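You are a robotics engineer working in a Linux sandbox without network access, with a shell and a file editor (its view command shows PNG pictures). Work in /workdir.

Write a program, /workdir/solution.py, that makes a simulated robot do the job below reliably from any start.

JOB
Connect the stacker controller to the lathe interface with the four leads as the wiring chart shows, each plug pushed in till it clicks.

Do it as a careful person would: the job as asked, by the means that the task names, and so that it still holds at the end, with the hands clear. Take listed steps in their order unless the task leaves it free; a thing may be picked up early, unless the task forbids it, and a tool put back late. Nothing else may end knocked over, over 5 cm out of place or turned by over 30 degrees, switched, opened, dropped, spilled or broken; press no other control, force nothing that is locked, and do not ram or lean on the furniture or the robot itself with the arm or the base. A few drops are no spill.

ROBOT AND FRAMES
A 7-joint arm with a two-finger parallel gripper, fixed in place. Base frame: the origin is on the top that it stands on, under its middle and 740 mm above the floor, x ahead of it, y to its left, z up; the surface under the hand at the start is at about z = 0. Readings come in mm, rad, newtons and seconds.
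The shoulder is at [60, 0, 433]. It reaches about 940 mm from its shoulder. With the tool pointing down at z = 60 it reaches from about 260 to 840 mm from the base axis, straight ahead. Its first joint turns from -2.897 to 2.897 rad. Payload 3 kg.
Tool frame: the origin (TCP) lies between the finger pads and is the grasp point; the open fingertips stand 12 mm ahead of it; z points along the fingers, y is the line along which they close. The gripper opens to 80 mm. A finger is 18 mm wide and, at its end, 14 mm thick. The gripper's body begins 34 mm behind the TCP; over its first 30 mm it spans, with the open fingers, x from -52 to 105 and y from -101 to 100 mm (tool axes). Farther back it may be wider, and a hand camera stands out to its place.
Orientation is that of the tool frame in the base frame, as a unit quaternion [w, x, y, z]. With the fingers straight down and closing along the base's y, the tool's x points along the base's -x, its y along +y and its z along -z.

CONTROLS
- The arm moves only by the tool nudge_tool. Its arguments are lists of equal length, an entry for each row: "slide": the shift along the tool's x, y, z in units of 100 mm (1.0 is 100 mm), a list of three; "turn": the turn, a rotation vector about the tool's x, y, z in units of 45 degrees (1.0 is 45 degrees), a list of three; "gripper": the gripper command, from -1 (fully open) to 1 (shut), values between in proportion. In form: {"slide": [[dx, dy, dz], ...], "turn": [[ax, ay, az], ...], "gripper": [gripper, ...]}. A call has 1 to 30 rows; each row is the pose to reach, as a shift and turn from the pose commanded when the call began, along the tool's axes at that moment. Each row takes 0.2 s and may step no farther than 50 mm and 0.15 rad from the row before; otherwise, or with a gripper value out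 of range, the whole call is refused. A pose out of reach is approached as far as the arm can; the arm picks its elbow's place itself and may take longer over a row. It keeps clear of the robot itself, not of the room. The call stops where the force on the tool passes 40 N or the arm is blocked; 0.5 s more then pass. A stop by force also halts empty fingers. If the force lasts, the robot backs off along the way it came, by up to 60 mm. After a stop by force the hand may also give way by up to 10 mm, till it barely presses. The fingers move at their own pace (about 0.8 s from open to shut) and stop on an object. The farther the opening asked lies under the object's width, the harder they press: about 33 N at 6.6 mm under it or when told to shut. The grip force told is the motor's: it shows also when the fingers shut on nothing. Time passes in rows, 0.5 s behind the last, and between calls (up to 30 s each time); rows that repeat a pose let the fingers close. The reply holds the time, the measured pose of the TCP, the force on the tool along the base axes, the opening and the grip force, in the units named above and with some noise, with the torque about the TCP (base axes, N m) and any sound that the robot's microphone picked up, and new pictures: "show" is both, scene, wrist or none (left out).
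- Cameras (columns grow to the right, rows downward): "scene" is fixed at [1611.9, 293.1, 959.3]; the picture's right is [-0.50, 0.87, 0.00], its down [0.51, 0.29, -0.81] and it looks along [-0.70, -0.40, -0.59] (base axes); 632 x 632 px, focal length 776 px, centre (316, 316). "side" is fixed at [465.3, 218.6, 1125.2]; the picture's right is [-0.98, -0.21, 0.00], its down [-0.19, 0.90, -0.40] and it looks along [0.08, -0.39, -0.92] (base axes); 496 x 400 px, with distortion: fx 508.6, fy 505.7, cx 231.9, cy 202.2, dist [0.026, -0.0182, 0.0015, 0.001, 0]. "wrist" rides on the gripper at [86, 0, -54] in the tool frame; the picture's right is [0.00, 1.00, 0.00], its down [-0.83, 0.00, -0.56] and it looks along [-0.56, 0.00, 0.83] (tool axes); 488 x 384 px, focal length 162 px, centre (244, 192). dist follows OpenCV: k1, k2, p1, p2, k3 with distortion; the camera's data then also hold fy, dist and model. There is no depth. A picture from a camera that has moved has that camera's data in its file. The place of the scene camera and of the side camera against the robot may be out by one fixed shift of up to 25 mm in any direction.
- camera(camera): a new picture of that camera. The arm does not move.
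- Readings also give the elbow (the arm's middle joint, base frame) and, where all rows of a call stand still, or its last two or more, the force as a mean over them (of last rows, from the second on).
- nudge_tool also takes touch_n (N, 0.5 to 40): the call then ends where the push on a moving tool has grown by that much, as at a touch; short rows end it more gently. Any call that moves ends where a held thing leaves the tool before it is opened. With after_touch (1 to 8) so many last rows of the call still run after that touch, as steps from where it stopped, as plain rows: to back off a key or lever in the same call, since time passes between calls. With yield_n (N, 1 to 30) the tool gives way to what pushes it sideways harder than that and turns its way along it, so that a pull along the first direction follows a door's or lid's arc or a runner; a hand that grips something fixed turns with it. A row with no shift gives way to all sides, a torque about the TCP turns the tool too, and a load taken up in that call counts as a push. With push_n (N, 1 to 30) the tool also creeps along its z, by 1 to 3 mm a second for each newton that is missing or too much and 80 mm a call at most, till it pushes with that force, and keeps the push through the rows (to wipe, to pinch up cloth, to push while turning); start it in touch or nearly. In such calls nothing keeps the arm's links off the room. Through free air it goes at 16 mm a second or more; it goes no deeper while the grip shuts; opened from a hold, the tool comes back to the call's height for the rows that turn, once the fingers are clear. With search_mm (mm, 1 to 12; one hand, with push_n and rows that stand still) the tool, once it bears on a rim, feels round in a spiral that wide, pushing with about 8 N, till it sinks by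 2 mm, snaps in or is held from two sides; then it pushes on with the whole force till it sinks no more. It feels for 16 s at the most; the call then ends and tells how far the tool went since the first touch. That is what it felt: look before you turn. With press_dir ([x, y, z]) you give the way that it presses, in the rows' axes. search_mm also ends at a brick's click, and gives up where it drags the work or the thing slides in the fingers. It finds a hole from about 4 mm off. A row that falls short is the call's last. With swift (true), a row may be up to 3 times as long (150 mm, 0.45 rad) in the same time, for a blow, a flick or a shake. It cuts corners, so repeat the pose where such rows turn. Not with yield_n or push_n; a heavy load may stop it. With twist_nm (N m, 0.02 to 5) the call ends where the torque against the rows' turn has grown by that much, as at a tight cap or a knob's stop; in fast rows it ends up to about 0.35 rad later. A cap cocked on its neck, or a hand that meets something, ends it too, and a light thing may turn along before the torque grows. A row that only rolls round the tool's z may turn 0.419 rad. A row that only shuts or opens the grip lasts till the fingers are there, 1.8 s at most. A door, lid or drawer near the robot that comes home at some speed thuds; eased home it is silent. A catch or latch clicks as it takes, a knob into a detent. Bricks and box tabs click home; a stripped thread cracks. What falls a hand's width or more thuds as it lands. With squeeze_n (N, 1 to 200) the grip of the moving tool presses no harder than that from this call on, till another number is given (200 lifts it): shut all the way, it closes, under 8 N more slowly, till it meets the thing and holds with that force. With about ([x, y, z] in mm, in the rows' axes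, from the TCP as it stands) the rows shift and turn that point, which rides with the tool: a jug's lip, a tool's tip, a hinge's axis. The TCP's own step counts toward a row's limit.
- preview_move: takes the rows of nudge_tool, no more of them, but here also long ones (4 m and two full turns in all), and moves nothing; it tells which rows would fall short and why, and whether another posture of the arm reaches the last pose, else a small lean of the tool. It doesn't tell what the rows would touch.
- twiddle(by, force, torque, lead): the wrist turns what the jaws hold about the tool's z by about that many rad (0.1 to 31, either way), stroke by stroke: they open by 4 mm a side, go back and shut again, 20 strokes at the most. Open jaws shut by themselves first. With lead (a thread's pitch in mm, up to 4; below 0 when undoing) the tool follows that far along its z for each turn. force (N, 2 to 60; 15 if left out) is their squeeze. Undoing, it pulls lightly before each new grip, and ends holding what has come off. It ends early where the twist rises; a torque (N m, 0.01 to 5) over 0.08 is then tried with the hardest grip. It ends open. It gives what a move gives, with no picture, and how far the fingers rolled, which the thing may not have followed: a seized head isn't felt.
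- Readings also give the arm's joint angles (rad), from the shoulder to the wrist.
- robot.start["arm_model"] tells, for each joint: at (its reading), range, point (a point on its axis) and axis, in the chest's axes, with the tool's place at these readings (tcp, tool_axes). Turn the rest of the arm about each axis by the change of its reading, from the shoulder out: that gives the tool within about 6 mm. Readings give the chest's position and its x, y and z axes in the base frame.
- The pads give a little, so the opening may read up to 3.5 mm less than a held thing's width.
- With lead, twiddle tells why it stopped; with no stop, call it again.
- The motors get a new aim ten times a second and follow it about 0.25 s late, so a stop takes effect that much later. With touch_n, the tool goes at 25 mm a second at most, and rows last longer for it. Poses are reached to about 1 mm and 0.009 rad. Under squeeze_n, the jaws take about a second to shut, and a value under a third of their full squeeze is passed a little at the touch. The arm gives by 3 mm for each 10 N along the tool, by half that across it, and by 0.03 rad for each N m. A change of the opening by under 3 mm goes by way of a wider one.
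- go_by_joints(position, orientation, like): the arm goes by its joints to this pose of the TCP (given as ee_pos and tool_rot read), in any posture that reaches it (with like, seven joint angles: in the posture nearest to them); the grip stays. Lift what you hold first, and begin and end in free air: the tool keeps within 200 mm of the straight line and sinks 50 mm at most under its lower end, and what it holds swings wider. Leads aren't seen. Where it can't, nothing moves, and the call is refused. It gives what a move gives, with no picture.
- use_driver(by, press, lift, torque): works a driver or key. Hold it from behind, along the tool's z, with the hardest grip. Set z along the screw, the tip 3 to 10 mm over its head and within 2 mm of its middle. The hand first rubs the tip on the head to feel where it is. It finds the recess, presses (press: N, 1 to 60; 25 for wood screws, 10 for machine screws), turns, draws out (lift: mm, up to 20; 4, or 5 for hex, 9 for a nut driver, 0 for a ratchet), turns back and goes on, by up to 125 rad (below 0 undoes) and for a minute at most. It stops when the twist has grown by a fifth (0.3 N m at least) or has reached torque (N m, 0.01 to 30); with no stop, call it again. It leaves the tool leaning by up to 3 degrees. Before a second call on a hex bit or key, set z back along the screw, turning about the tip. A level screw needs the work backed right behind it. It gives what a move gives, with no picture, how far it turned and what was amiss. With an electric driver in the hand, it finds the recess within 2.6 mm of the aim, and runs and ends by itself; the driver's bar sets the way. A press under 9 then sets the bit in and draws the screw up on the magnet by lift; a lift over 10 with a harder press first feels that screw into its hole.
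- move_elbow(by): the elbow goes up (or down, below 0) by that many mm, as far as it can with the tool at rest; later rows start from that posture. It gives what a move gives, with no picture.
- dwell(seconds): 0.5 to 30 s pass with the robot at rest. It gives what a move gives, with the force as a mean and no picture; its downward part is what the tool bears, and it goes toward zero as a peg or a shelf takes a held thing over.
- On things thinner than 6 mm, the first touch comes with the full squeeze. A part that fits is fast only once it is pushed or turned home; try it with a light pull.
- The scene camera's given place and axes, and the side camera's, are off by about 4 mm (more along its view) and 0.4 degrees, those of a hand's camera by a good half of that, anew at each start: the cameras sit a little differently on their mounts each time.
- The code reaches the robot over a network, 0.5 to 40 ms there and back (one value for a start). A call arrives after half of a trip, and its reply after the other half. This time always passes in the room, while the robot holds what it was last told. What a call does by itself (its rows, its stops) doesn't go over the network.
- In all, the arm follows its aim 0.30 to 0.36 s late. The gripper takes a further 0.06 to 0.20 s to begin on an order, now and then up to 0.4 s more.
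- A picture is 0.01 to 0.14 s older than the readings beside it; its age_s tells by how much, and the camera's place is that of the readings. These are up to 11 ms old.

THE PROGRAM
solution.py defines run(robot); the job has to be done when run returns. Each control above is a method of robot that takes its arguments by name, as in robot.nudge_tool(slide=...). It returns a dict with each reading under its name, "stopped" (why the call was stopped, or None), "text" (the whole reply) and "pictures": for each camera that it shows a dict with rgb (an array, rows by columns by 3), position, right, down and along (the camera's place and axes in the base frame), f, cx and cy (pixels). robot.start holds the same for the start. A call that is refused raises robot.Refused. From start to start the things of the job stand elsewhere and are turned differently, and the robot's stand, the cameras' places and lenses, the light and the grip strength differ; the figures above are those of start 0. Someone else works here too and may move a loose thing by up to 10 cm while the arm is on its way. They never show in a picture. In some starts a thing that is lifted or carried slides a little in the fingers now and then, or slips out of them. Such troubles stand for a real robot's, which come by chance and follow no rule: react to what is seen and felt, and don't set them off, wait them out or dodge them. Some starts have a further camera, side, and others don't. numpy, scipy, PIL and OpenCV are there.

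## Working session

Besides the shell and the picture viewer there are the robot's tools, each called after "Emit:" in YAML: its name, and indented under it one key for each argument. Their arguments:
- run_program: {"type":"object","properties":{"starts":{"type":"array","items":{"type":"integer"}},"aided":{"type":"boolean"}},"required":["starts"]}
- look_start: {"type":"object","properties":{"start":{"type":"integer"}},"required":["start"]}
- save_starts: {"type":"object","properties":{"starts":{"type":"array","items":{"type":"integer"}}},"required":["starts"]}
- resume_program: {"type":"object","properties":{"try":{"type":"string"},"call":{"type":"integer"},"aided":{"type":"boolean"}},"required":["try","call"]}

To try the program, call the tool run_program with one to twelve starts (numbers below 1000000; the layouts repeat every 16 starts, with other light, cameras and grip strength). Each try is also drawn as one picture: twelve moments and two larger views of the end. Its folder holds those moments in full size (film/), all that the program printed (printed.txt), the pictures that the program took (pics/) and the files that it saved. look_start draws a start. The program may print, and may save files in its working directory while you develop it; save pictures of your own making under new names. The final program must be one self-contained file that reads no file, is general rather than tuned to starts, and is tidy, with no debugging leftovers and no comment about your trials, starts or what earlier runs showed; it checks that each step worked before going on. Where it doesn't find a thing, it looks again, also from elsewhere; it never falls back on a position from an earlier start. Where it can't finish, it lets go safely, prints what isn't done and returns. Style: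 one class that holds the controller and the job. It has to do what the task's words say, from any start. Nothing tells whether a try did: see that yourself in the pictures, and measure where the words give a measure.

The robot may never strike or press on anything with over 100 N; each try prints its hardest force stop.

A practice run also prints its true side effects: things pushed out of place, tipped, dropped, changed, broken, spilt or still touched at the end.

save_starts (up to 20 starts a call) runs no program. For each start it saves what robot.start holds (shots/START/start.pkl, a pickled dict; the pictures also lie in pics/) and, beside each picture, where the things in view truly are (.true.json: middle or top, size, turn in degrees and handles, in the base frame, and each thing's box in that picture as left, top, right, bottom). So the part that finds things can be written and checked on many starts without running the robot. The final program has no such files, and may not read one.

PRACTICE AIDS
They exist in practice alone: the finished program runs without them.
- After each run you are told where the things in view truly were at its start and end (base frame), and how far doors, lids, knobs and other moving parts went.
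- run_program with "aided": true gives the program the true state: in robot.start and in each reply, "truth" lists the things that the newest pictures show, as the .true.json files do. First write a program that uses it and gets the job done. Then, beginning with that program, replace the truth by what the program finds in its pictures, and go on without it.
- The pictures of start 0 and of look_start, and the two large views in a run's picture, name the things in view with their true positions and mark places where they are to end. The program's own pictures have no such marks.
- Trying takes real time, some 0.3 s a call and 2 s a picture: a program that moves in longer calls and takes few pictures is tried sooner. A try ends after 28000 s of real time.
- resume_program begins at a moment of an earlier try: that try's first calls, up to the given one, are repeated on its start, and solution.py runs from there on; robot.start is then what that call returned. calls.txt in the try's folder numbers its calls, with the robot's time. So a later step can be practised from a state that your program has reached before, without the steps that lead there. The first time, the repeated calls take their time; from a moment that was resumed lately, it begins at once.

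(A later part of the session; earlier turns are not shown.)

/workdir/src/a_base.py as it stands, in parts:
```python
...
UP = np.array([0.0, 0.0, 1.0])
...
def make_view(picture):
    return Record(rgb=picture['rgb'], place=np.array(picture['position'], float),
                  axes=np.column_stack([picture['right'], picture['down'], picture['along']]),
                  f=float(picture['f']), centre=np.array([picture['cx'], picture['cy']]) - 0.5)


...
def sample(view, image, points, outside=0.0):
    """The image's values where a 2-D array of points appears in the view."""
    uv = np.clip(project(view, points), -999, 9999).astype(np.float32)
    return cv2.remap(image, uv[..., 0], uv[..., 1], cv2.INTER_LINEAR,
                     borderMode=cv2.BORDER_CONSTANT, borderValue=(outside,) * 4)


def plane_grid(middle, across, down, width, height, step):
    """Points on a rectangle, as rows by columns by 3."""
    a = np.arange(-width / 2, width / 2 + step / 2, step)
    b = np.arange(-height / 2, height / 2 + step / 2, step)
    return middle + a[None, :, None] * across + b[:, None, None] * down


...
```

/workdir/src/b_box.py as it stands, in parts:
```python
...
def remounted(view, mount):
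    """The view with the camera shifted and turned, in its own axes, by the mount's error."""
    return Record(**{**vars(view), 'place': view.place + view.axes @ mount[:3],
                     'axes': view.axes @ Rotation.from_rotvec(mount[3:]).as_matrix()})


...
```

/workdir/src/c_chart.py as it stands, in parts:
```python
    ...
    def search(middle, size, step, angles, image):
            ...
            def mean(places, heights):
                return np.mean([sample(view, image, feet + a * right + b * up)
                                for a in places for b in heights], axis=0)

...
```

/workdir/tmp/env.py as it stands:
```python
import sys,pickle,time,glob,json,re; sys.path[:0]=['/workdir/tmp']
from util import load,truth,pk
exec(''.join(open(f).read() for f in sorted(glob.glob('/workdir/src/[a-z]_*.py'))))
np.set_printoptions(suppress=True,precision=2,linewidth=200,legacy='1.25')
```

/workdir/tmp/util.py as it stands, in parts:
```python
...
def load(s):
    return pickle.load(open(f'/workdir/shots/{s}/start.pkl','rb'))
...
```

View /workdir/runs/009_start0/film.png

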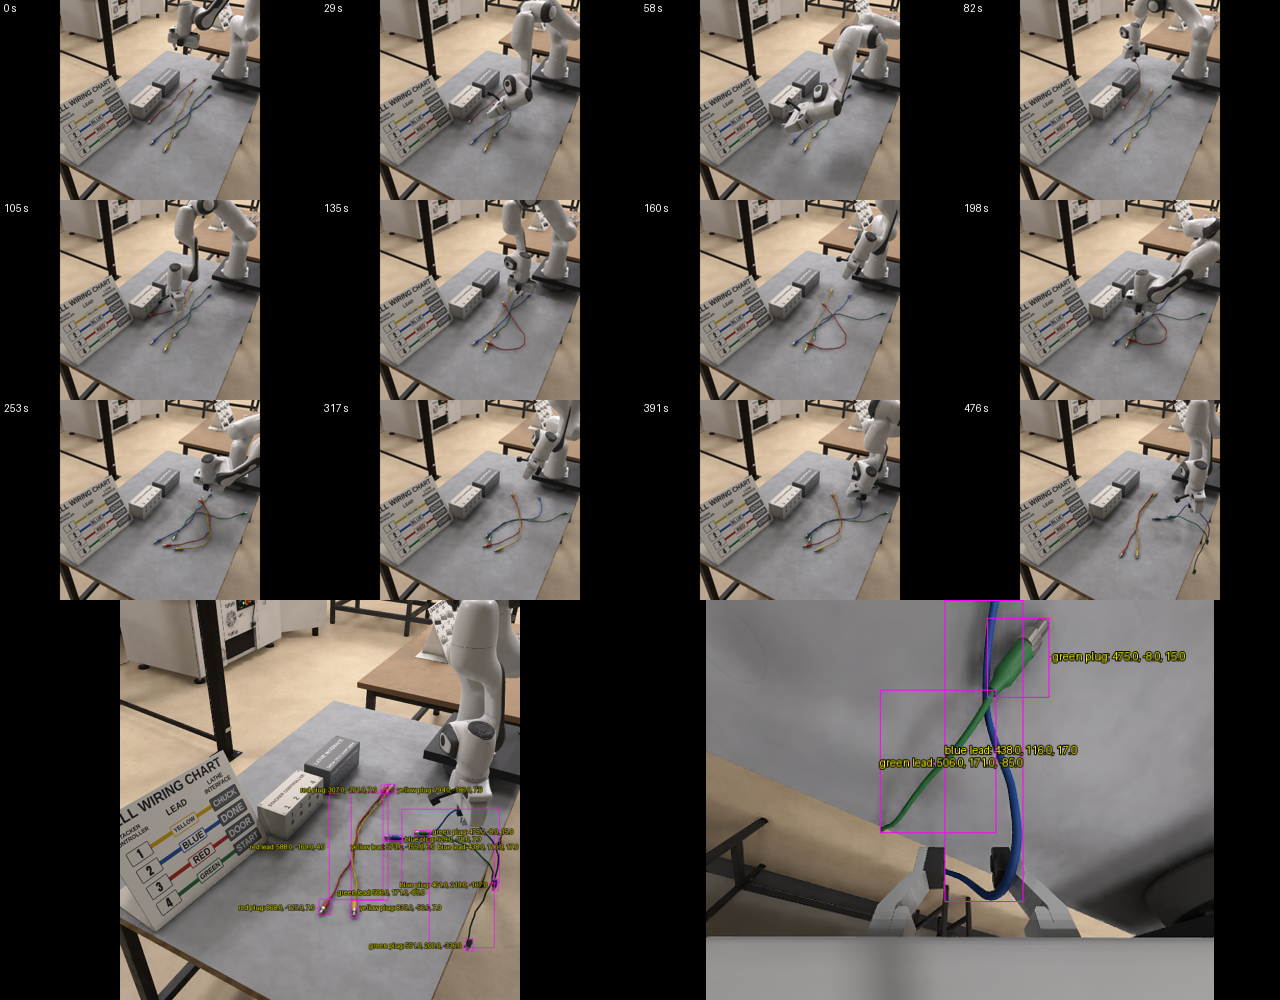

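```bash
cd /workdir && grep -v "preview_move\|camera" runs/009_start0/log.txt | cut -c1-260 | sed -n 14,110p
```

```text
   #23 nudge 17  t 39.8 [281.2, -309.3, 130.2] F [0.5, 0.2, 0.3] w 79.8 j [-0.9  0.3 -0.   2.7  0.1  0.1  0.6]  
   #26 nudge 10  t 42.4 [553.6, -309.7, 129.6] F [-0.4, -0.6, 0.0] w 79.8 j [-0.5  0.6 -0.   2.1  0.1  0.5  1. ]  
   #29 nudge 17  t 46.5 [554.1, -259.3, 129.9] F [-0.7, -0.2, -0.2] w 79.8 j [-0.6  0.7  0.2  1.8 -0.5  1.1 -0.3]  
   #30 nudge 17  t 50.5 [554.1, -219.6, 61.2] F [-0.3, 0.4, -0.4] w 79.8 j [-0.3  0.8  0.1  2.1 -1.6  0.9 -0.4]  
   #33 nudge 10  t 53.2 [282.4, -222.1, 60.3] F [0.1, 0.3, 1.0] w 79.8 j [-0.4  0.6 -0.1  2.7 -2.1  0.9  0.2]  
= fit_boxes {mount=[-4.3  0.3 -0.8  0.  -0.   0. ] boxes=[{middle=[ 315.3 -349.6   50.1] facing=1.57 pitch=50.03}, {middle=[ 585.3 -349.6   50. ] facing=1.57 pitch=50.05}] spread=0.18 count=34} (0.7s)
> read_chart [{place=[1611.9  293.1  959.3]}, [{place=[ 286.3 -233.9  162.3]}, {place=[ 558.8 -231.7  163. ]}]]
   #36 nudge 18  t 58.1 [834.6, -229.0, 168.4] F [0.1, -0.3, 0.5] w 79.8 j [-0.2  1.2  0.1  1.  -1.4  1.1 -1.1]  
= find_chart {score=0.98 facing=1.45 foot=[ 934.8 -424.6    0. ]} (1.3s)
= best_pairing [[1, 3, 0, 2], 4.28] (0.0s)
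= best_pairing [[1, 3, 0, 2], 1.40] (0.0s)
= read_chart None (1.5s)
> see_leads []
   #39 nudge 10  t 62.2 [630.8, -69.6, 219.9] F [-0.2, -0.2, -0.9] w 79.8 j [-0.5  0.5  0.5  2.1 -0.8  0.8 -1. ]  
   #42 nudge 10  t 64.9 [367.0, -91.9, 219.6] F [0.3, 0.1, -0.1] w 79.8 j [-0.6 -0.2  0.4  3.  -0.8  0.4 -1.1]  
= see_leads [{colour=red plugs=[{rear=[ 656.4 -305.2    7. ] axis=<-7.5,0.0> score=1.23}, {rear=[ 136.2 -265.6    7. ] axis=<180.0,0.0> score=1.18}]}, {colour=yellow plugs=[{rear=[ 289.6 -220.9    7. ] axis=<-165.0,0.0> score=1.15}, {rear=[ 806.2 -125.6    7. 
= plan_shifts [{gain=37.88 grasp=[ 116.2 -265.6   13.   176.7    0. ] goal=[  12.9 -515.    13.   249.7    0. ] index=28}] (0.0s)
> shift [{colour=red plugs=[{rear=[ 656.4 -305.2    7. ] axis=<-7.5,0.0> score=1.23}, {rear=[ 136.2 -265.6    7. ] axis=<180.0,0.0> score=1.18}] free_ends=[0, -1]}, {gain=37.88 grasp=[ 116.2 -265.6   13.   176.7    0. ] goal=[  12.9 -515.    13.   249.7    0. 
   #45 nudge 17  t 70.0 [117.0, -265.1, 57.8] F [-0.3, 0.3, 0.2] w 28.3 j [-1.7  0.6  0.1  2.6 -2.2  0.1  0.6]  
   #47 nudge 4  t 71.5 [115.7, -265.0, 29.6] F [0.4, 0.1, 0.9] w 28.3 j [-1.8  0.7  0.1  2.5 -2.3  0.1  0.7]  
   #48 nudge 2  t 72.6 [116.0, -265.2, 30.6] F [0.6, -0.2, 0.1] w 28.3 j [-1.8  0.7  0.1  2.5 -2.3  0.1  0.7]  
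   #49 nudge 2  t 73.6 [115.9, -265.2, 29.5] F [-0.1, -0.4, -0.4] w 28.3 j [-1.8  0.7  0.2  2.5 -2.3  0.1  0.7]  
   #50 nudge 7 {'touch_n': 3} t 75.6 [116.7, -264.8, 13.9] F [1.0, -0.7, -0.4] w 28.3 j [-1.8  0.8  0.2  2.5 -2.3  0.2  0.7]  
   #51 nudge 3  t 76.9 [116.7, -265.0, 14.0] F [1.0, -0.9, 0.2] w 13.0 j [-1.8  0.7  0.2  2.5 -2.3  0.1  0.7]  
   #53 nudge 14  t 80.3 [63.4, -389.8, 74.3] F [-0.2, -0.4, -0.5] w 13.0 j [-1.3  0.8 -0.5  2.2 -2.3 -0.4  0.1]  
   #54 nudge 13  t 82.2 [24.2, -490.1, 75.3] F [0.0, -0.5, -0.7] w 13.0 j [-1.5  0.9 -0.2  1.7 -2.9 -0.6  0.2]  
! shift the arm fell short: out of reach
> recover []
   #55 nudge 7  t 84.2 [35.4, -467.5, 75.0] F [0.4, -0.7, 0.3] w 13.0 j [-1.4  0.9 -0.3  1.8 -2.6 -0.5 -0. ]  
   #57 nudge 15  t 87.9 [116.4, -265.1, 36.2] F [0.2, -0.6, -0.5] w 13.0 j [-1.8  0.7  0.1  2.6 -2.3  0.1  0.6]  
   #58 nudge 6 {'touch_n': 3} t 90.0 [116.0, -265.2, 15.0] F [-0.4, -0.6, -1.1] w 13.0 j [-1.8  0.7  0.2  2.5 -2.3  0.2  0.7]  stopped in row 6: the force on the tool changed by as much as was asked; the commanded pose now lies on the row's line, as far along 
   #59 nudge 3  t 91.3 [116.0, -265.1, 15.0] F [-0.2, 0.1, -0.2] w 28.1 j [-1.8  0.7  0.2  2.5 -2.3  0.2  0.7]  
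   #60 nudge 5  t 92.9 [116.0, -264.7, 55.3] F [0.0, 0.2, 0.9] w 28.1 j [-1.7  0.6  0.1  2.6 -2.2  0.1  0.6]  
= recover None (0.0s)
> see_leads []
   #62 nudge 17  t 97.0 [366.0, -92.9, 221.0] F [-0.9, 0.6, -0.4] w 28.1 j [-0.6 -0.2  0.4  3.  -0.8  0.4 -1.1]  
   #65 nudge 10  t 99.7 [630.6, -70.6, 220.1] F [0.1, -0.1, 0.0] w 28.1 j [-0.5  0.5  0.5  2.1 -0.8  0.8 -1. ]  
= see_leads [{colour=red plugs=[{rear=[ 615.5 -312.8    7. ] axis=<-45.0,0.0> score=1.20}, {rear=[ 136.2 -265.6    7. ] axis=<180.0,0.0> score=1.17}]}, {colour=yellow plugs=[{rear=[ 289.6 -218.9    7. ] axis=<-165.0,0.0> score=1.14}, {rear=[ 808.2 -125.6    7.
= plan_shifts [{gain=100.85 grasp=[ 519.4 -239.4   13.   318.6    0. ] goal=[766.9   8.1  13.  318.6   0. ] index=7}, {gain=76.75 grasp=[ 116.2 -265.6   13.   177.9    0. ] goal=[  17.2 -364.5   13.   225.2    0. ] index=28}] (0.1s)
> shift [{colour=red plugs=[{rear=[ 615.5 -312.8    7. ] axis=<-45.0,0.0> score=1.20}, {rear=[ 136.2 -265.6    7. ] axis=<180.0,0.0> score=1.17}] free_ends=[0, -1]}, {gain=100.85 grasp=[ 519.4 -239.4   13.   318.6    0. ] goal=[766.9   8.1  13.  318.6   0. ] i
   #68 nudge 11  t 103.7 [518.5, -238.7, 59.0] F [0.0, -0.6, -0.2] w 28.1 j [-1.1  0.8  0.5  2.2 -0.9  0.4 -2.2]  
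   #70 nudge 4  t 105.1 [519.0, -239.3, 30.0] F [0.4, 0.4, 0.9] w 28.1 j [-1.   0.9  0.4  2.1 -1.   0.4 -2.2]  
   #71 nudge 2  t 106.2 [520.4, -239.0, 30.0] F [-0.1, 0.1, 0.2] w 28.1 j [-1.   0.9  0.4  2.1 -1.   0.4 -2.2]  
   #72 nudge 2  t 107.2 [519.0, -238.6, 30.0] F [-0.9, -0.7, 0.1] w 28.1 j [-1.   0.9  0.4  2.1 -1.   0.4 -2.2]  
   #73 nudge 7 {'touch_n': 3} t 109.2 [520.5, -238.8, 13.2] F [-0.1, 0.3, -0.4] w 28.1 j [-1.   0.9  0.4  2.1 -1.   0.4 -2.2]  
   #74 nudge 3  t 110.5 [520.5, -238.9, 13.2] F [0.3, 1.0, 0.3] w 3.7 j [-1.   0.9  0.4  2.1 -1.   0.4 -2.2]  
   #76 nudge 16  t 114.3 [643.4, -115.2, 74.8] F [0.7, -0.1, -0.4] w 3.7 j [-0.8  0.9  0.6  1.9 -0.9  0.6 -2.1]  
   #77 nudge 15  t 118.0 [766.6, 8.0, 30.4] F [0.1, -0.1, -0.3] w 3.7 j [-0.4  1.3  0.6  1.3 -0.8  0.8 -2. ]  
   #78 nudge 5 {'touch_n': 3} t 119.6 [767.0, 7.8, 14.0] F [-0.7, 0.6, 0.0] w 3.7 j [-0.4  1.3  0.5  1.3 -0.8  0.8 -2. ]  
   #79 nudge 3  t 120.9 [767.0, 7.8, 13.8] F [-0.1, 0.1, 0.0] w 27.6 j [-0.4  1.3  0.5  1.3 -0.8  0.8 -2. ]  
   #80 nudge 5  t 122.5 [766.2, 7.0, 54.3] F [0.2, 0.0, 0.0] w 27.6 j [-0.4  1.2  0.6  1.4 -0.8  0.8 -2. ]  
= shift None (0.1s)
> see_leads []
   #82 nudge 12  t 125.5 [629.5, -68.9, 218.7] F [0.1, -0.7, 0.0] w 27.6 j [-0.5  0.4  0.4  2.1 -0.8  0.8 -1. ]  
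   #85 nudge 10  t 128.2 [367.3, -92.5, 221.0] F [-0.4, -0.5, 0.4] w 27.6 j [-0.6 -0.2  0.3  3.  -0.8  0.4 -1.1]  
= see_leads [{colour=red plugs=[{rear=[ 451.  -188.8    7. ] axis=<-135.0,0.0> score=1.16}, {rear=[797.9 -95.7   7. ] axis=<-82.5,0.0> score=1.16}]}, {colour=yellow plugs=[{rear=[ 289.6 -218.9    7. ] axis=<-165.0,0.0> score=1.16}, {rear=[ 810.9 -128.2    7. ]
= plan_shifts [{gain=113.48 grasp=[ 294.2 -150.3   13.   172.3    0. ] goal=[485.1  40.6  13.  172.3   0. ] index=21}, {gain=113.37 grasp=[ 254.  -145.6   15.5  177.5   22. ] goal=[444.9  45.4  15.5 177.5  22. ] index=23}, {gain=103.91 grasp=[ 374.9 -157.5   1
> shift [{colour=green plugs=[{rear=[ 690.2 -125.6    7. ] axis=<-0.0,0.0> score=1.17}, {rear=[ 172.1 -137.9    7. ] axis=<172.5,0.0> score=1.15}] free_ends=[0, -1]}, {gain=113.48 grasp=[ 294.2 -150.3   13.   172.3    0. ] goal=[485.1  40.6  13.  172.3   0. ] 
   #88 nudge 18  t 133.8 [294.7, -150.3, 58.2] F [0.4, -0.3, 0.2] w 27.6 j [-1.   0.6  0.1  2.6 -2.2  0.1  1.4]  
   #90 nudge 4  t 135.2 [293.4, -150.2, 29.8] F [-0.5, 0.0, 0.3] w 27.6 j [-1.   0.7  0.2  2.5 -2.2  0.1  1.5]  
   #91 nudge 2  t 136.3 [293.7, -150.9, 29.9] F [-1.0, -0.2, -0.1] w 27.6 j [-1.   0.7  0.2  2.5 -2.2  0.1  1.4]  
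   #92 nudge 2  t 137.3 [293.5, -150.9, 29.8] F [0.2, 0.0, -0.5] w 27.6 j [-1.   0.7  0.2  2.5 -2.2  0.1  1.5]  
   #93 nudge 7 {'touch_n': 3} t 139.3 [294.9, -150.3, 13.3] F [-1.7, 0.2, 0.3] w 27.6 j [-1.1  0.8  0.2  2.5 -2.2  0.2  1.5]  
   #94 nudge 3  t 140.6 [294.9, -150.3, 13.3] F [0.6, -0.6, -1.2] w 3.7 j [-1.1  0.8  0.2  2.5 -2.2  0.2  1.5]  
   #96 nudge 14  t 144.0 [390.2, -54.2, 74.8] F [0.2, -0.2, -0.1] w 3.7 j [-0.6  0.5  0.1  2.6 -1.5  0.1  1.2]  
   #97 nudge 13  t 147.3 [484.3, 40.2, 31.3] F [0.3, 0.4, 0.0] w 3.7 j [-0.4  0.8  0.3  2.3 -1.2  0.2  1.2]  
   #98 nudge 5 {'touch_n': 3} t 148.9 [484.7, 40.2, 14.0] F [0.2, 0.9, 1.0] w 3.7 j [-0.4  0.8  0.2  2.3 -1.3  0.2  1.2]  
   #99 nudge 3  t 150.2 [484.7, 40.3, 14.0] F [-0.7, -0.8, 1.0] w 27.7 j [-0.4  0.8  0.2  2.3 -1.3  0.2  1.2]  
   #100 nudge 5  t 151.8 [485.4, 40.5, 54.1] F [0.2, -0.7, -1.4] w 27.7 j [-0.4  0.7  0.3  2.4 -1.2  0.2  1.1]  
= shift None (0.1s)
> see_leads []
   #102 nudge 19  t 156.3 [630.3, -69.4, 219.0] F [-0.3, 0.3, 0.0] w 27.7 j [-0.8  0.6  0.8  2.1 -1.   1.  -0.9]  
   #105 nudge 10  t 158.9 [367.7, -95.1, 219.7] F [0.2, 0.7, -0.5] w 27.7 j [-1.  -0.3  0.8  3.  -0.5  0.3 -1.3]  
= see_leads [{colour=red plugs=[{rear=[795.9 -95.7   7. ] axis=<-82.5,0.0> score=1.18}, {rear=[ 451.2 -187.3    7. ] axis=<-127.5,0.0> score=1.15}]}, {colour=yellow plugs=[{rear=[ 289.6 -218.9    7. ] axis=<-165.0,0.0> score=1.16}, {rear=[ 842.1 -121.2    7. ]
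= plan_shifts [{gain=99.42 grasp=[ 270.3 -224.1   13.   191.9    0. ] goal=[ 270.3 -174.1   13.   116.6    0. ] index=0}, {gain=96.19 grasp=[ 502.2 -175.6   13.   362.5    0. ] goal=[311.3  15.4  13.  362.5   0. ] index=11}, {gain=95.91 grasp=[ 545.6 -175.6   
> shift [{colour=yellow plugs=[{rear=[ 289.6 -218.9    7. ] axis=<-165.0,0.0> score=1.16}, {rear=[ 842.1 -121.2    7. ] axis=<-172.5,0.0> score=0.96}] free_ends=[0, -1]}, {gain=99.42 grasp=[ 270.3 -224.1   13.   191.9    0. ] goal=[ 270.3 -174.1   13.   116.6 
   #108 nudge 15  t 166.2 [269.3, -223.7, 57.6] F [0.9, -0.4, -0.5] w 27.7 j [-2.3 -1.2  2.2  2.7  2.   1.  -2.1]  
   #110 nudge 4  t 167.7 [270.5, -223.4, 30.1] F [-0.2, -0.2, 0.8] w 27.7 j [-2.4 -1.3  2.2  2.6  2.   1.  -2.1]  
   #111 nudge 7 {'touch_n': 3} t 169.7 [270.2, -223.8, 13.0] F [-0.1, 0.2, 0.4] w 27.7 j [-2.4 -1.3  2.3  2.6  2.1  1.  -2.1]  
   #112 nudge 3  t 171.0 [270.2, -223.9, 13.0] F [-1.1, 0.0, 0.5] w 13.3 j [-2.4 -1.3  2.3  2.6  2.1  1.  -2.1]  
   #114 nudge 12  t 174.0 [270.9, -201.1, 74.9] F [-0.1, 0.6, -0.5] w 13.3 j [-2.3 -1.1  2.1  2.8  1.9  0.9 -1.5]  
   #115 nudge 12  t 177.2 [269.3, -174.6, 31.2] F [0.4, 0.8, -1.2] w 13.3 j [-2.4 -1.1  2.3  2.7  2.1  0.8 -0.8]  
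   #116 nudge 5 {'touch_n': 3} t 178.9 [269.8, -174.0, 13.8] F [0.4, 0.0, -0.3] w 13.3 j [-2.4 -1.1  2.4  2.7  2.1  0.8 -0.8]  
   #117 nudge 3  t 180.1 [269.8, -174.0, 13.8] F [-0.2, 0.2, -0.3] w 28.1 j [-2.4 -1.1  2.4  2.7  2.1  0.8 -0.8]  
   #118 nudge 5  t 181.8 [269.6, -174.3, 53.7] F [-0.4, -0.1, -1.4] w 28.1 j [-2.3 -1.   2.3  2.7  2.   0.8 -0.8]  
= shift None (0.1s)
> see_leads []
   #120 nudge 14  t 185.2 [320.5, -132.1, 150.8] F [-1.2, 0.2, -0.4] w 28.1 j [-1.8 -0.9  1.9  2.8  1.3  0.8 -1.5]  
   #121 nudge 13  t 188.4 [367.1, -92.4, 219.7] F [0.7, -0.6, 0.3] w 28.1 j [-1.3 -0.8  1.6  2.9  1.1  0.5 -2.3]  
   #124 nudge 10  t 191.1 [629.5, -71.0, 219.8] F [0.0, 0.0, 0.9] w 28.1 j [-2.  -1.   1.9  2.1  0.9  0.8 -2.1]  
= see_leads [{colour=red plugs=[{rear=[ 765.9 -103.7    7. ] axis=<-82.5,0.0> score=1.18}, {rear=[ 435.2 -210.     7. ] axis=<-120.0,0.0> score=1.15}]}, {colour=yellow plugs=[{rear=[ 264.9 -180.4    7. ] axis=<157.5,0.0> score=1.13}, {rear=[ 810.1 -131.2    7.
= plan_shifts [{gain=41.31 grasp=[ 555.5 -176.9   13.   191.5    0. ] goal=[414.1 -35.5  13.  191.5   0. ] index=15}, {gain=39.73 grasp=[ 513.5 -187.3   13.   190.     0. ] goal=[322.6   3.6  13.  190.    0. ] index=13}, {gain=37.03 grasp=[ 344.4 -214.8   13. 
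> shift [{colour=yellow plugs=[{rear=[ 264.9 -180.4    7. ] axis=<157.5,0.0> score=1.13}, {rear=[ 810.1 -131.2    7. ] axis=<-172.5,0.0> score=0.95}] free_ends=[0, -1]}, {gain=41.31 grasp=[ 555.5 -176.9   13.   191.5    0. ] goal=[414.1 -35.5  13.  191.5   0. 
   #127 nudge 15  t 195.9 [555.0, -176.4, 59.1] F [0.2, 0.4, 0.6] w 28.1 j [-2.4 -1.2  2.2  2.1  1.5  0.9 -1.4]  
   #129 nudge 4  t 197.4 [556.2, -177.1, 29.1] F [0.6, 0.2, 0.9] w 28.1 j [-2.5 -1.2  2.2  2.   1.5  0.8 -1.4]  
   #130 nudge 2  t 198.4 [555.9, -177.2, 30.2] F [-0.3, 0.1, 0.2] w 28.1 j [-2.5 -1.2  2.2  2.   1.5  0.8 -1.4]  
   #131 nudge 2  t 199.4 [555.2, -177.2, 30.0] F [0.5, -1.4, -0.3] w 28.1 j [-2.5 -1.2  2.2  2.   1.5  0.8 -1.4]  
```

```bash
cd /workdir && cat >> tmp/env.py <<'EOF'
def loadlog(run):
    L=pickle.load(open(f'/workdir/runs/{run}/log.pkl','rb'))
    return L,Record(**pickle.load(open(f'/workdir/runs/{run}/state.pkl','rb')))
def pic(L,i,mount=np.zeros(6),cam='wrist'):
    p=dict(L[i][2]['pictures'][cam])
    if isinstance(p['rgb'],bytes): p['rgb']=cv2.imdecode(np.frombuffer(p['rgb'],np.uint8),1)
    v=make_view(p)
    return remounted(v,mount) if cam=='wrist' else v
def grid_of(ims,cols):
    h=max(i.shape[0] for i in ims); w=max(i.shape[1] for i in ims); rows=-(-len(ims)//cols); c=np.zeros((rows*h,cols*w,3),np.uint8)
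    for n,i in enumerate(ims): c[n//cols*h:n//cols*h+i.shape[0],n%cols*w:n%cols*w+i.shape[1]]=i
    return c
def save(im,f='/workdir/tmp/m.png'): cv2.imwrite(f,np.ascontiguousarray(im[:,:,::-1]))
EOF
cat > tmp/maps.py <<'EOF'
exec(open('/workdir/tmp/env.py').read())
run=sys.argv[1]; L,S=loadlog(run); txt=open(f'/workdir/runs/{run}/log.txt').read()
b=S.bench; n=np.cross(UP,b.along); step=2.5
grid=plane_grid(b.middle+230*b.out+5*UP,b.along,-n,1200,720,step)
px=lambda q:(int(((np.r_[q[:2],0]-grid[0,0])@b.along)/step),int(((np.r_[q[:2],0]-grid[0,0])@-n)/step))
ims=[]
parts=txt.split('> see_leads')[1:]
for k,part in enumerate(parts):
    ids=[int(x) for x in re.findall(r'camera pic (\d+)',part.split('= see_leads')[0])]
    if len(ids)<2: continue
    V=[pic(L,i,S.mount) for i in ids[:2]]; d=[np.linalg.norm(grid-v.place,axis=2) for v in V]
    im=np.where((d[0]<d[1])[...,None],sample(V[0],V[0].rgb,grid),sample(V[1],V[1].rgb,grid)).copy()
    m=re.search(r'> shift .*?grasp=\[([^\]]*)\] goal=\[([^\]]*)\]',part) or re.search(r'plan_shifts \[.*?grasp=\[([^\]]*)\] goal=\[([^\]]*)\]',part)
    if m:
        g,h=[np.array(x.split(),float) for x in m.groups()]; cv2.arrowedLine(im,px(g),px(h),(255,255,255),1,tipLength=.1)
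    act=re.findall(r'^> (connect|shift) \[\{colour=(\w+)',part,re.M); err=re.findall(r'^! \w+ (.*)',part,re.M)
    cv2.putText(im,f'{k} #{ids[0]} {" ".join(act[0]) if act else ""} {err[0][:32] if err else ""}',(3,12),0,.42,(255,255,0),1); ims.append(im)
a,z=(int(sys.argv[2]),int(sys.argv[3])) if len(sys.argv)>2 else (0,12)
save(grid_of(ims[a:z],3))
EOF
python3 tmp/maps.py 009_start0; grep -n "fit_boxes" runs/009_start0/log.txt | cut -c1-300
```

```text
18:= fit_boxes {mount=[-4.7  0.  -0.5 -0.  -0.   0. ] boxes=[{middle=[ 315.5 -350.    50.1] facing=1.57 pitch=50.03}, {middle=[ 585.4 -349.5   49.9] facing=1.57 pitch=49.97}] spread=0.35 count=16} (0.4s)
29:= fit_boxes {mount=[-4.3  0.3 -0.8  0.  -0.   0. ] boxes=[{middle=[ 315.3 -349.6   50.1] facing=1.57 pitch=50.03}, {middle=[ 585.3 -349.6   50. ] facing=1.57 pitch=50.05}] spread=0.18 count=34} (0.7s)
```

View /workdir/tmp/m.png

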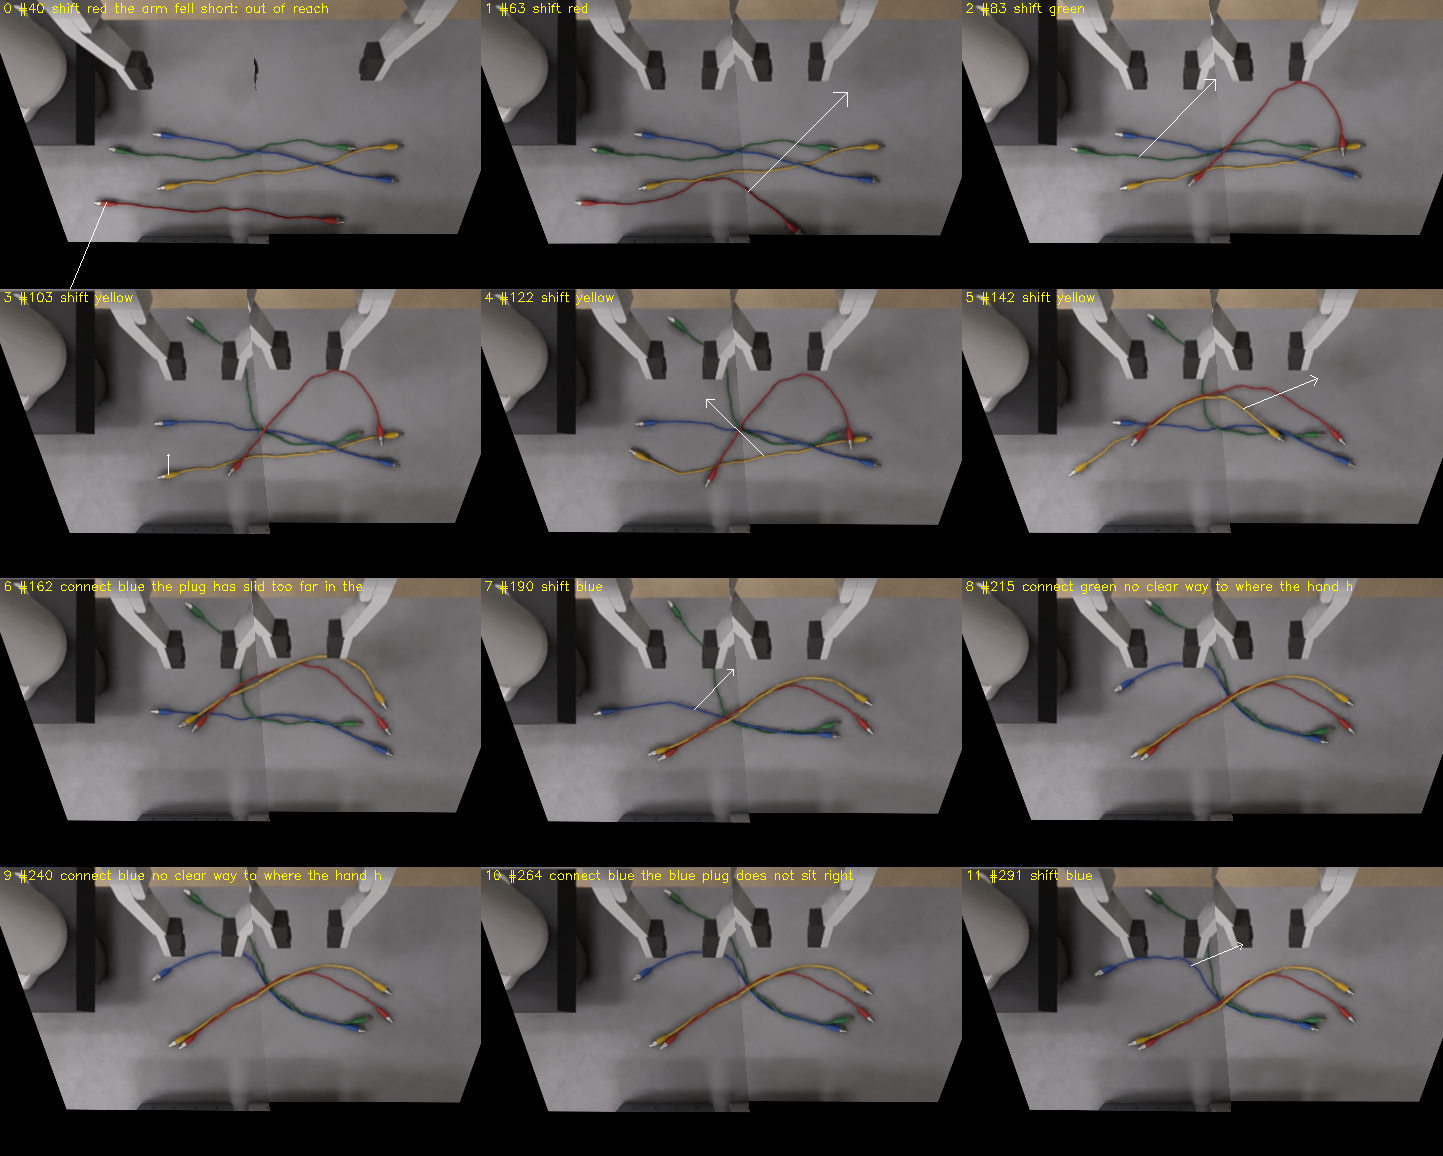

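```bash
cd /workdir && cat > tmp/t_ik.py <<'EOF'
exec(open('/workdir/tmp/env.py').read())
class Kin:
    def __init__(s,start):
        m=start['arm_model']; C=np.array(start['chest axes']).T; o=np.array(start['chest position'])
        s.at=np.array(m['at']); s.rng=np.array(m['range']); s.pt=np.array(m['point'])@C.T+o; s.ax=np.array(m['axis'])@C.T
        s.ax/=np.linalg.norm(s.ax,axis=1)[:,None]; s.tcp=C@m['tcp']+o; s.R=C@np.array(m['tool_axes']).T
    def fk(s,q):
        R=np.eye(3); t=np.zeros(3); P=[];A=[]
        T=Rotation.from_rotvec(s.ax*(q-s.at)[:,None]).as_matrix()
        for i in range(7):
            P.append(R@s.pt[i]+t); A.append(R@s.ax[i]); R=R@T[i]; t=P[-1]-R@s.pt[i]
        p=R@s.tcp+t; P=np.array(P);A=np.array(A)
        return p,R@s.R,np.vstack([np.cross(A,p-P).T/1000,A.T]),P
if __name__=='__main__':
  for run in ('009_start0',):
    L,S=loadlog(run); K=Kin(L[0][2]); prev=L[0][2]; mid=K.rng.mean(1); half=np.ptp(K.rng,axis=1)/2
    for i,(n,k,o) in enumerate(L[1:],1):
        if 'ee_pos' not in o: continue
        if n=='nudge_tool' and len(k['slide'])>9 and not o['stopped']:
            q=np.array(prev['joint angles']); q0=q.copy(); p0,R0,J,_=K.fk(q)
            for sl,tu in zip(k['slide'],k['turn']):
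                p=p0+R0@np.array(sl)*100; R=R0@Rotation.from_rotvec(np.array(tu)*np.pi/4).as_matrix()
                for it in range(6):
                    a,B,J,_=K.fk(q); e=np.r_[(p-a)/1000,Rotation.from_matrix(R@B.T).as_rotvec()]
                    q=np.clip(q+J.T@np.linalg.solve(J@J.T+1e-5*np.eye(6),e)*(0.4 if it<3 else 1),*K.rng.T)
            a=np.array(o['joint angles'])
            print(i,len(k['slide']),q0,a,'err',(q-a).round(2),'fk %.1f'%np.linalg.norm(K.fk(a)[0]-o['ee_pos']))
        prev=o
        if i>170: break
EOF
python3 tmp/t_ik.py | cut -c1-200
```

```text
2 17 [-0.86 -0.31  0.    2.73  0.    0.72 -0.86] [-0.74 -0.08  0.45  2.9  -1.36  0.55 -0.57] err [-0.04  0.    0.04 -0.    0.    0.    0.  ] fk 1.1
5 11 [-0.74 -0.08  0.45  2.9  -1.36  0.55 -0.57] [-0.57  0.63  0.52  1.92 -1.16  1.   -0.86] err [ 0.03 -0.01 -0.03 -0.    0.02 -0.02 -0.01] fk 1.0
8 15 [-0.57  0.63  0.52  1.92 -1.16  1.   -0.86] [-0.92  0.45  0.43  2.26 -0.43  0.79 -0.07] err [-0.02  0.    0.02 -0.   -0.01  0.01  0.01] fk 0.4
9 15 [-0.92  0.45  0.43  2.26 -0.43  0.79 -0.07] [-1.    0.33  0.07  2.68 -0.2   0.15  0.84] err [ 0.02  0.   -0.01  0.01  0.06 -0.01 -0.04] fk 0.8
12 10 [-1.    0.33  0.07  2.68 -0.2   0.15  0.84] [-0.65  0.67  0.11  1.96 -0.14  0.52  1.14] err [-0.01  0.    0.01 -0.   -0.01  0.    0.01] fk 0.6
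15 17 [-0.65  0.67  0.11  1.96 -0.14  0.52  1.14] [-0.7   0.83  0.37  1.66 -0.58  1.21 -0.23] err [ 0.    0.   -0.   -0.    0.   -0.   -0.01] fk 0.5
16 17 [-0.7   0.83  0.37  1.66 -0.58  1.21 -0.23] [-0.45  0.84  0.23  1.97 -1.6   0.98 -0.46] err [ 0.    0.    0.   -0.    0.    0.01 -0.  ] fk 1.3
19 10 [-0.45  0.84  0.23  1.97 -1.6   0.98 -0.46] [-0.55  0.58  0.11  2.66 -2.07  0.97  0.08] err [ 0.  0. -0. -0.  0. -0.  0.] fk 0.9
22 17 [-0.55  0.58  0.11  2.66 -2.07  0.97  0.08] [-0.87  0.32  0.12  2.58 -0.64  0.67 -0.26] err [-0.    0.   -0.    0.   -0.01 -0.    0.01] fk 0.5
23 17 [-0.87  0.32  0.12  2.58 -0.64  0.67 -0.26] [-0.89  0.3  -0.04  2.75  0.09  0.09  0.56] err [-0.02  0.    0.01 -0.   -0.04  0.01  0.03] fk 1.5
26 10 [-0.89  0.3  -0.04  2.75  0.09  0.09  0.56] [-0.52  0.62 -0.04  2.06  0.06  0.47  0.98] err [ 0.01 -0.   -0.02  0.    0.02 -0.   -0.01] fk 0.4
29 17 [-0.52  0.62 -0.04  2.06  0.06  0.47  0.98] [-0.58  0.73  0.19  1.79 -0.47  1.1  -0.3 ] err [-0.   -0.    0.    0.   -0.   -0.01 -0.  ] fk 0.6
30 17 [-0.58  0.73  0.19  1.79 -0.47  1.1  -0.3 ] [-0.31  0.79  0.07  2.05 -1.56  0.89 -0.41] err [ 0.01 -0.   -0.02  0.   -0.   -0.01  0.  ] fk 0.5
33 10 [-0.31  0.79  0.07  2.05 -1.56  0.89 -0.41] [-0.38  0.58 -0.07  2.71 -2.13  0.91  0.2 ] err [-0.01 -0.01  0.01  0.01  0.01 -0.   -0.02] fk 0.7
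36 18 [-0.38  0.58 -0.07  2.71 -2.13  0.91  0.2 ] [-0.19  1.19  0.12  1.03 -1.38  1.1  -1.07] err [-0.   -0.    0.01 -0.   -0.01  0.01  0.  ] fk 0.9
39 10 [-0.19  1.19  0.12  1.03 -1.38  1.1  -1.07] [-0.53  0.46  0.49  2.09 -0.83  0.8  -1.02] err [ 0.   -0.   -0.01  0.   -0.   -0.    0.  ] fk 0.2
42 10 [-0.53  0.46  0.49  2.09 -0.83  0.8  -1.02] [-0.65 -0.2   0.4   2.96 -0.78  0.37 -1.08] err [-0.03 -0.01  0.04  0.    0.02 -0.01 -0.02] fk 0.4
45 17 [-0.65 -0.2   0.4   2.96 -0.78  0.37 -1.08] [-1.73  0.59  0.09  2.59 -2.23  0.06  0.63] err [ 0.02 -0.   -0.02 -0.    0.01 -0.01 -0.  ] fk 0.8
53 14 [-1.8   0.75  0.16  2.5  -2.31  0.15  0.68] [-1.26  0.75 -0.46  2.17 -2.27 -0.41  0.13] err [-0.02 -0.01  0.02 -0.01 -0.04  0.01  0.04] fk 0.5
54 13 [-1.26  0.75 -0.46  2.17 -2.27 -0.41  0.13] [-1.52  0.92 -0.19  1.66 -2.86 -0.58  0.17] err [ 0.04  0.19 -0.11 -0.19  0.19  0.   -0.26] fk 0.2
57 15 [-1.41  0.89 -0.33  1.79 -2.63 -0.54 -0.02] [-1.78  0.67  0.14  2.55 -2.27  0.11  0.65] err [ 0.05 -0.01 -0.04 -0.01 -0.03 -0.03  0.06] fk 0.7
62 17 [-1.75  0.59  0.1   2.59 -2.21  0.07  0.61] [-0.64 -0.2   0.39  2.97 -0.77  0.38 -1.11] err [-0.03 -0.    0.04 -0.   -0.   -0.01  0.01] fk 0.6
65 10 [-0.64 -0.2   0.39  2.97 -0.77  0.38 -1.11] [-0.52  0.46  0.47  2.09 -0.83  0.78 -1.02] err [ 0.02 -0.   -0.01 -0.    0.01  0.   -0.  ] fk 1.1
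68 11 [-0.52  0.46  0.47  2.09 -0.83  0.78 -1.02] [-1.05  0.8   0.46  2.15 -0.94  0.4  -2.24] err [-0.01  0.01  0.01 -0.01 -0.02  0.01  0.01] fk 0.3
76 16 [-0.99  0.92  0.39  2.07 -1.01  0.36 -2.19] [-0.79  0.91  0.56  1.91 -0.86  0.58 -2.06] err [ 0.01 -0.01 -0.01 -0.    0.01  0.   -0.01] fk 1.0
77 15 [-0.79  0.91  0.56  1.91 -0.86  0.58 -2.06] [-0.41  1.25  0.55  1.31 -0.77  0.8  -2.04] err [-0.01  0.01  0.01  0.   -0.02 -0.    0.01] fk 1.5
82 12 [-0.43  1.2   0.56  1.36 -0.76  0.81 -2.04] [-0.46  0.44  0.41  2.1  -0.8   0.77 -1.03] err [ 0.01  0.   -0.01 -0.01  0.01  0.01 -0.01] fk 0.9
85 10 [-0.46  0.44  0.41  2.1  -0.8   0.77 -1.03] [-0.57 -0.19  0.32  2.96 -0.8   0.39 -1.08] err [-0.03  0.    0.03  0.   -0.01 -0.01  0.01] fk 0.9
88 18 [-0.57 -0.19  0.32  2.96 -0.8   0.39 -1.08] [-0.97  0.58  0.11  2.59 -2.15  0.07  1.41] err [ 0.88  0.13 -0.73  0.21  1.17 -0.54 -0.92] fk 0.9
96 14 [-1.06  0.76  0.19  2.5  -2.25  0.16  1.47] [-0.58  0.53  0.14  2.61 -1.52  0.08  1.19] err [-0.03  0.    0.03 -0.   -0.    0.01  0.  ] fk 0.6
97 13 [-0.58  0.53  0.14  2.61 -1.52  0.08  1.19] [-0.41  0.76  0.28  2.34 -1.24  0.2   1.18] err [-0.01  0.    0.01 -0.   -0.01  0.01  0.01] fk 0.9
102 19 [-0.43  0.68  0.32  2.39 -1.18  0.22  1.13] [-0.85  0.6   0.85  2.06 -1.04  0.95 -0.91] err [ 0.01 -0.01 -0.01  0.01  0.   -0.01  0.  ] fk 0.5
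105 10 [-0.85  0.6   0.85  2.06 -1.04  0.95 -0.91] [-1.03 -0.27  0.85  2.99 -0.51  0.29 -1.28] err [ 0.   -0.01  0.02  0.    0.04  0.01 -0.02] fk 0.7
108 15 [-1.03 -0.27  0.85  2.99 -0.51  0.29 -1.28] [-2.33 -1.25  2.16  2.69  1.97  1.03 -2.1 ] err [ 0.74  1.88 -1.74 -0.08 -3.79 -0.77  2.48] fk 1.1
114 12 [-2.4  -1.33  2.27  2.6   2.08  1.02 -2.13] [-2.29 -1.1   2.14  2.75  1.93  0.93 -1.49] err [ 0.   -0.   -0.    0.   -0.    0.    0.01] fk 0.6
115 12 [-2.29 -1.1   2.14  2.75  1.93  0.93 -1.49] [-2.37 -1.09  2.33  2.7   2.07  0.83 -0.82] err [-0.    0.01  0.   -0.   -0.   -0.01 -0.  ] fk 0.5
120 14 [-2.33 -1.03  2.27  2.74  2.01  0.81 -0.79] [-1.85 -0.87  1.87  2.82  1.33  0.81 -1.54] err [ 0.01 -0.01  0.    0.    0.    0.01  0.01] fk 1.0
121 13 [-1.85 -0.87  1.87  2.82  1.33  0.81 -1.54] [-1.35 -0.81  1.64  2.92  1.08  0.54 -2.34] err [-0.   -0.01 -0.   -0.    0.01  0.01 -0.  ] fk 0.3
124 10 [-1.35 -0.81  1.64  2.92  1.08  0.54 -2.34] [-2.02 -1.03  1.93  2.09  0.86  0.81 -2.12] err [ 0.   -0.01 -0.   -0.    0.01  0.01 -0.  ] fk 0.2
127 15 [-2.02 -1.03  1.93  2.09  0.86  0.81 -2.12] [-2.43 -1.17  2.19  2.08  1.46  0.86 -1.39] err [-0.01  0.    0.01 -0.   -0.   -0.01 -0.  ] fk 0.6
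135 12 [-2.48 -1.26  2.26  2.    1.54  0.82 -1.41] [-2.21 -1.04  2.18  2.34  1.54  0.79 -1.42] err [-0.01  0.01  0.01  0.    0.   -0.01 -0.01] fk 1.0
136 12 [-2.21 -1.04  2.18  2.34  1.54  0.79 -1.42] [-2.04 -1.02  2.35  2.49  1.83  0.68 -1.48] err [ 0.   -0.   -0.01  0.   -0.    0.    0.01] fk 0.2
141 15 [-1.98 -0.96  2.28  2.55  1.76  0.69 -1.45] [-1.35 -0.76  1.62  2.93  1.02  0.51 -2.31] err [-0.   -0.01  0.01 -0.    0.03  0.01 -0.02] fk 0.3
144 10 [-1.35 -0.76  1.62  2.93  1.02  0.51 -2.31] [-2.03 -1.    1.95  2.09  0.82  0.8  -2.1 ] err [ 0.   -0.   -0.   -0.    0.01 -0.   -0.  ] fk 0.7
147 12 [-2.03 -1.    1.95  2.09  0.82  0.8  -2.1 ] [-2.45 -0.89  2.48  2.17  1.23  0.53 -3.42] err [-0.05  0.03  0.05  0.01 -0.05 -0.03  0.02] fk 0.4
155 12 [-2.42 -1.06  2.47  2.09  1.41  0.58 -3.51] [-2.35 -1.04  2.33  1.93  1.18  0.74 -3.23] err [-0.01  0.01  0.01 -0.   -0.01 -0.01  0.01] fk 0.9
156 12 [-2.35 -1.04  2.33  1.93  1.18  0.74 -3.23] [-2.49 -1.31  2.36  1.44  1.1   0.86 -2.98] err [-0.01  0.01  0.01  0.   -0.01  0.   -0.  ] fk 0.6
161 13 [-2.48 -1.25  2.35  1.48  1.06  0.88 -2.97] [-2.   -1.09  1.89  2.07  0.94  0.88 -2.16] err [ 0.01 -0.01 -0.    0.01  0.01 -0.   -0.  ] fk 1.1
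164 10 [-2.   -1.09  1.89  2.07  0.94  0.88 -2.16] [-1.34 -0.9   1.67  2.91  1.18  0.61 -2.4 ] err [-0.    0.01 -0.01  0.   -0.01 -0.01  0.  ] fk 0.3
167 17 [-1.34 -0.9   1.67  2.91  1.18  0.61 -2.4 ] [-1.9  -1.06  2.09  2.71  1.37  1.01 -1.15] err [ 0.01 -0.01 -0.    0.    0.    0.01 -0.  ] fk 0.1
```

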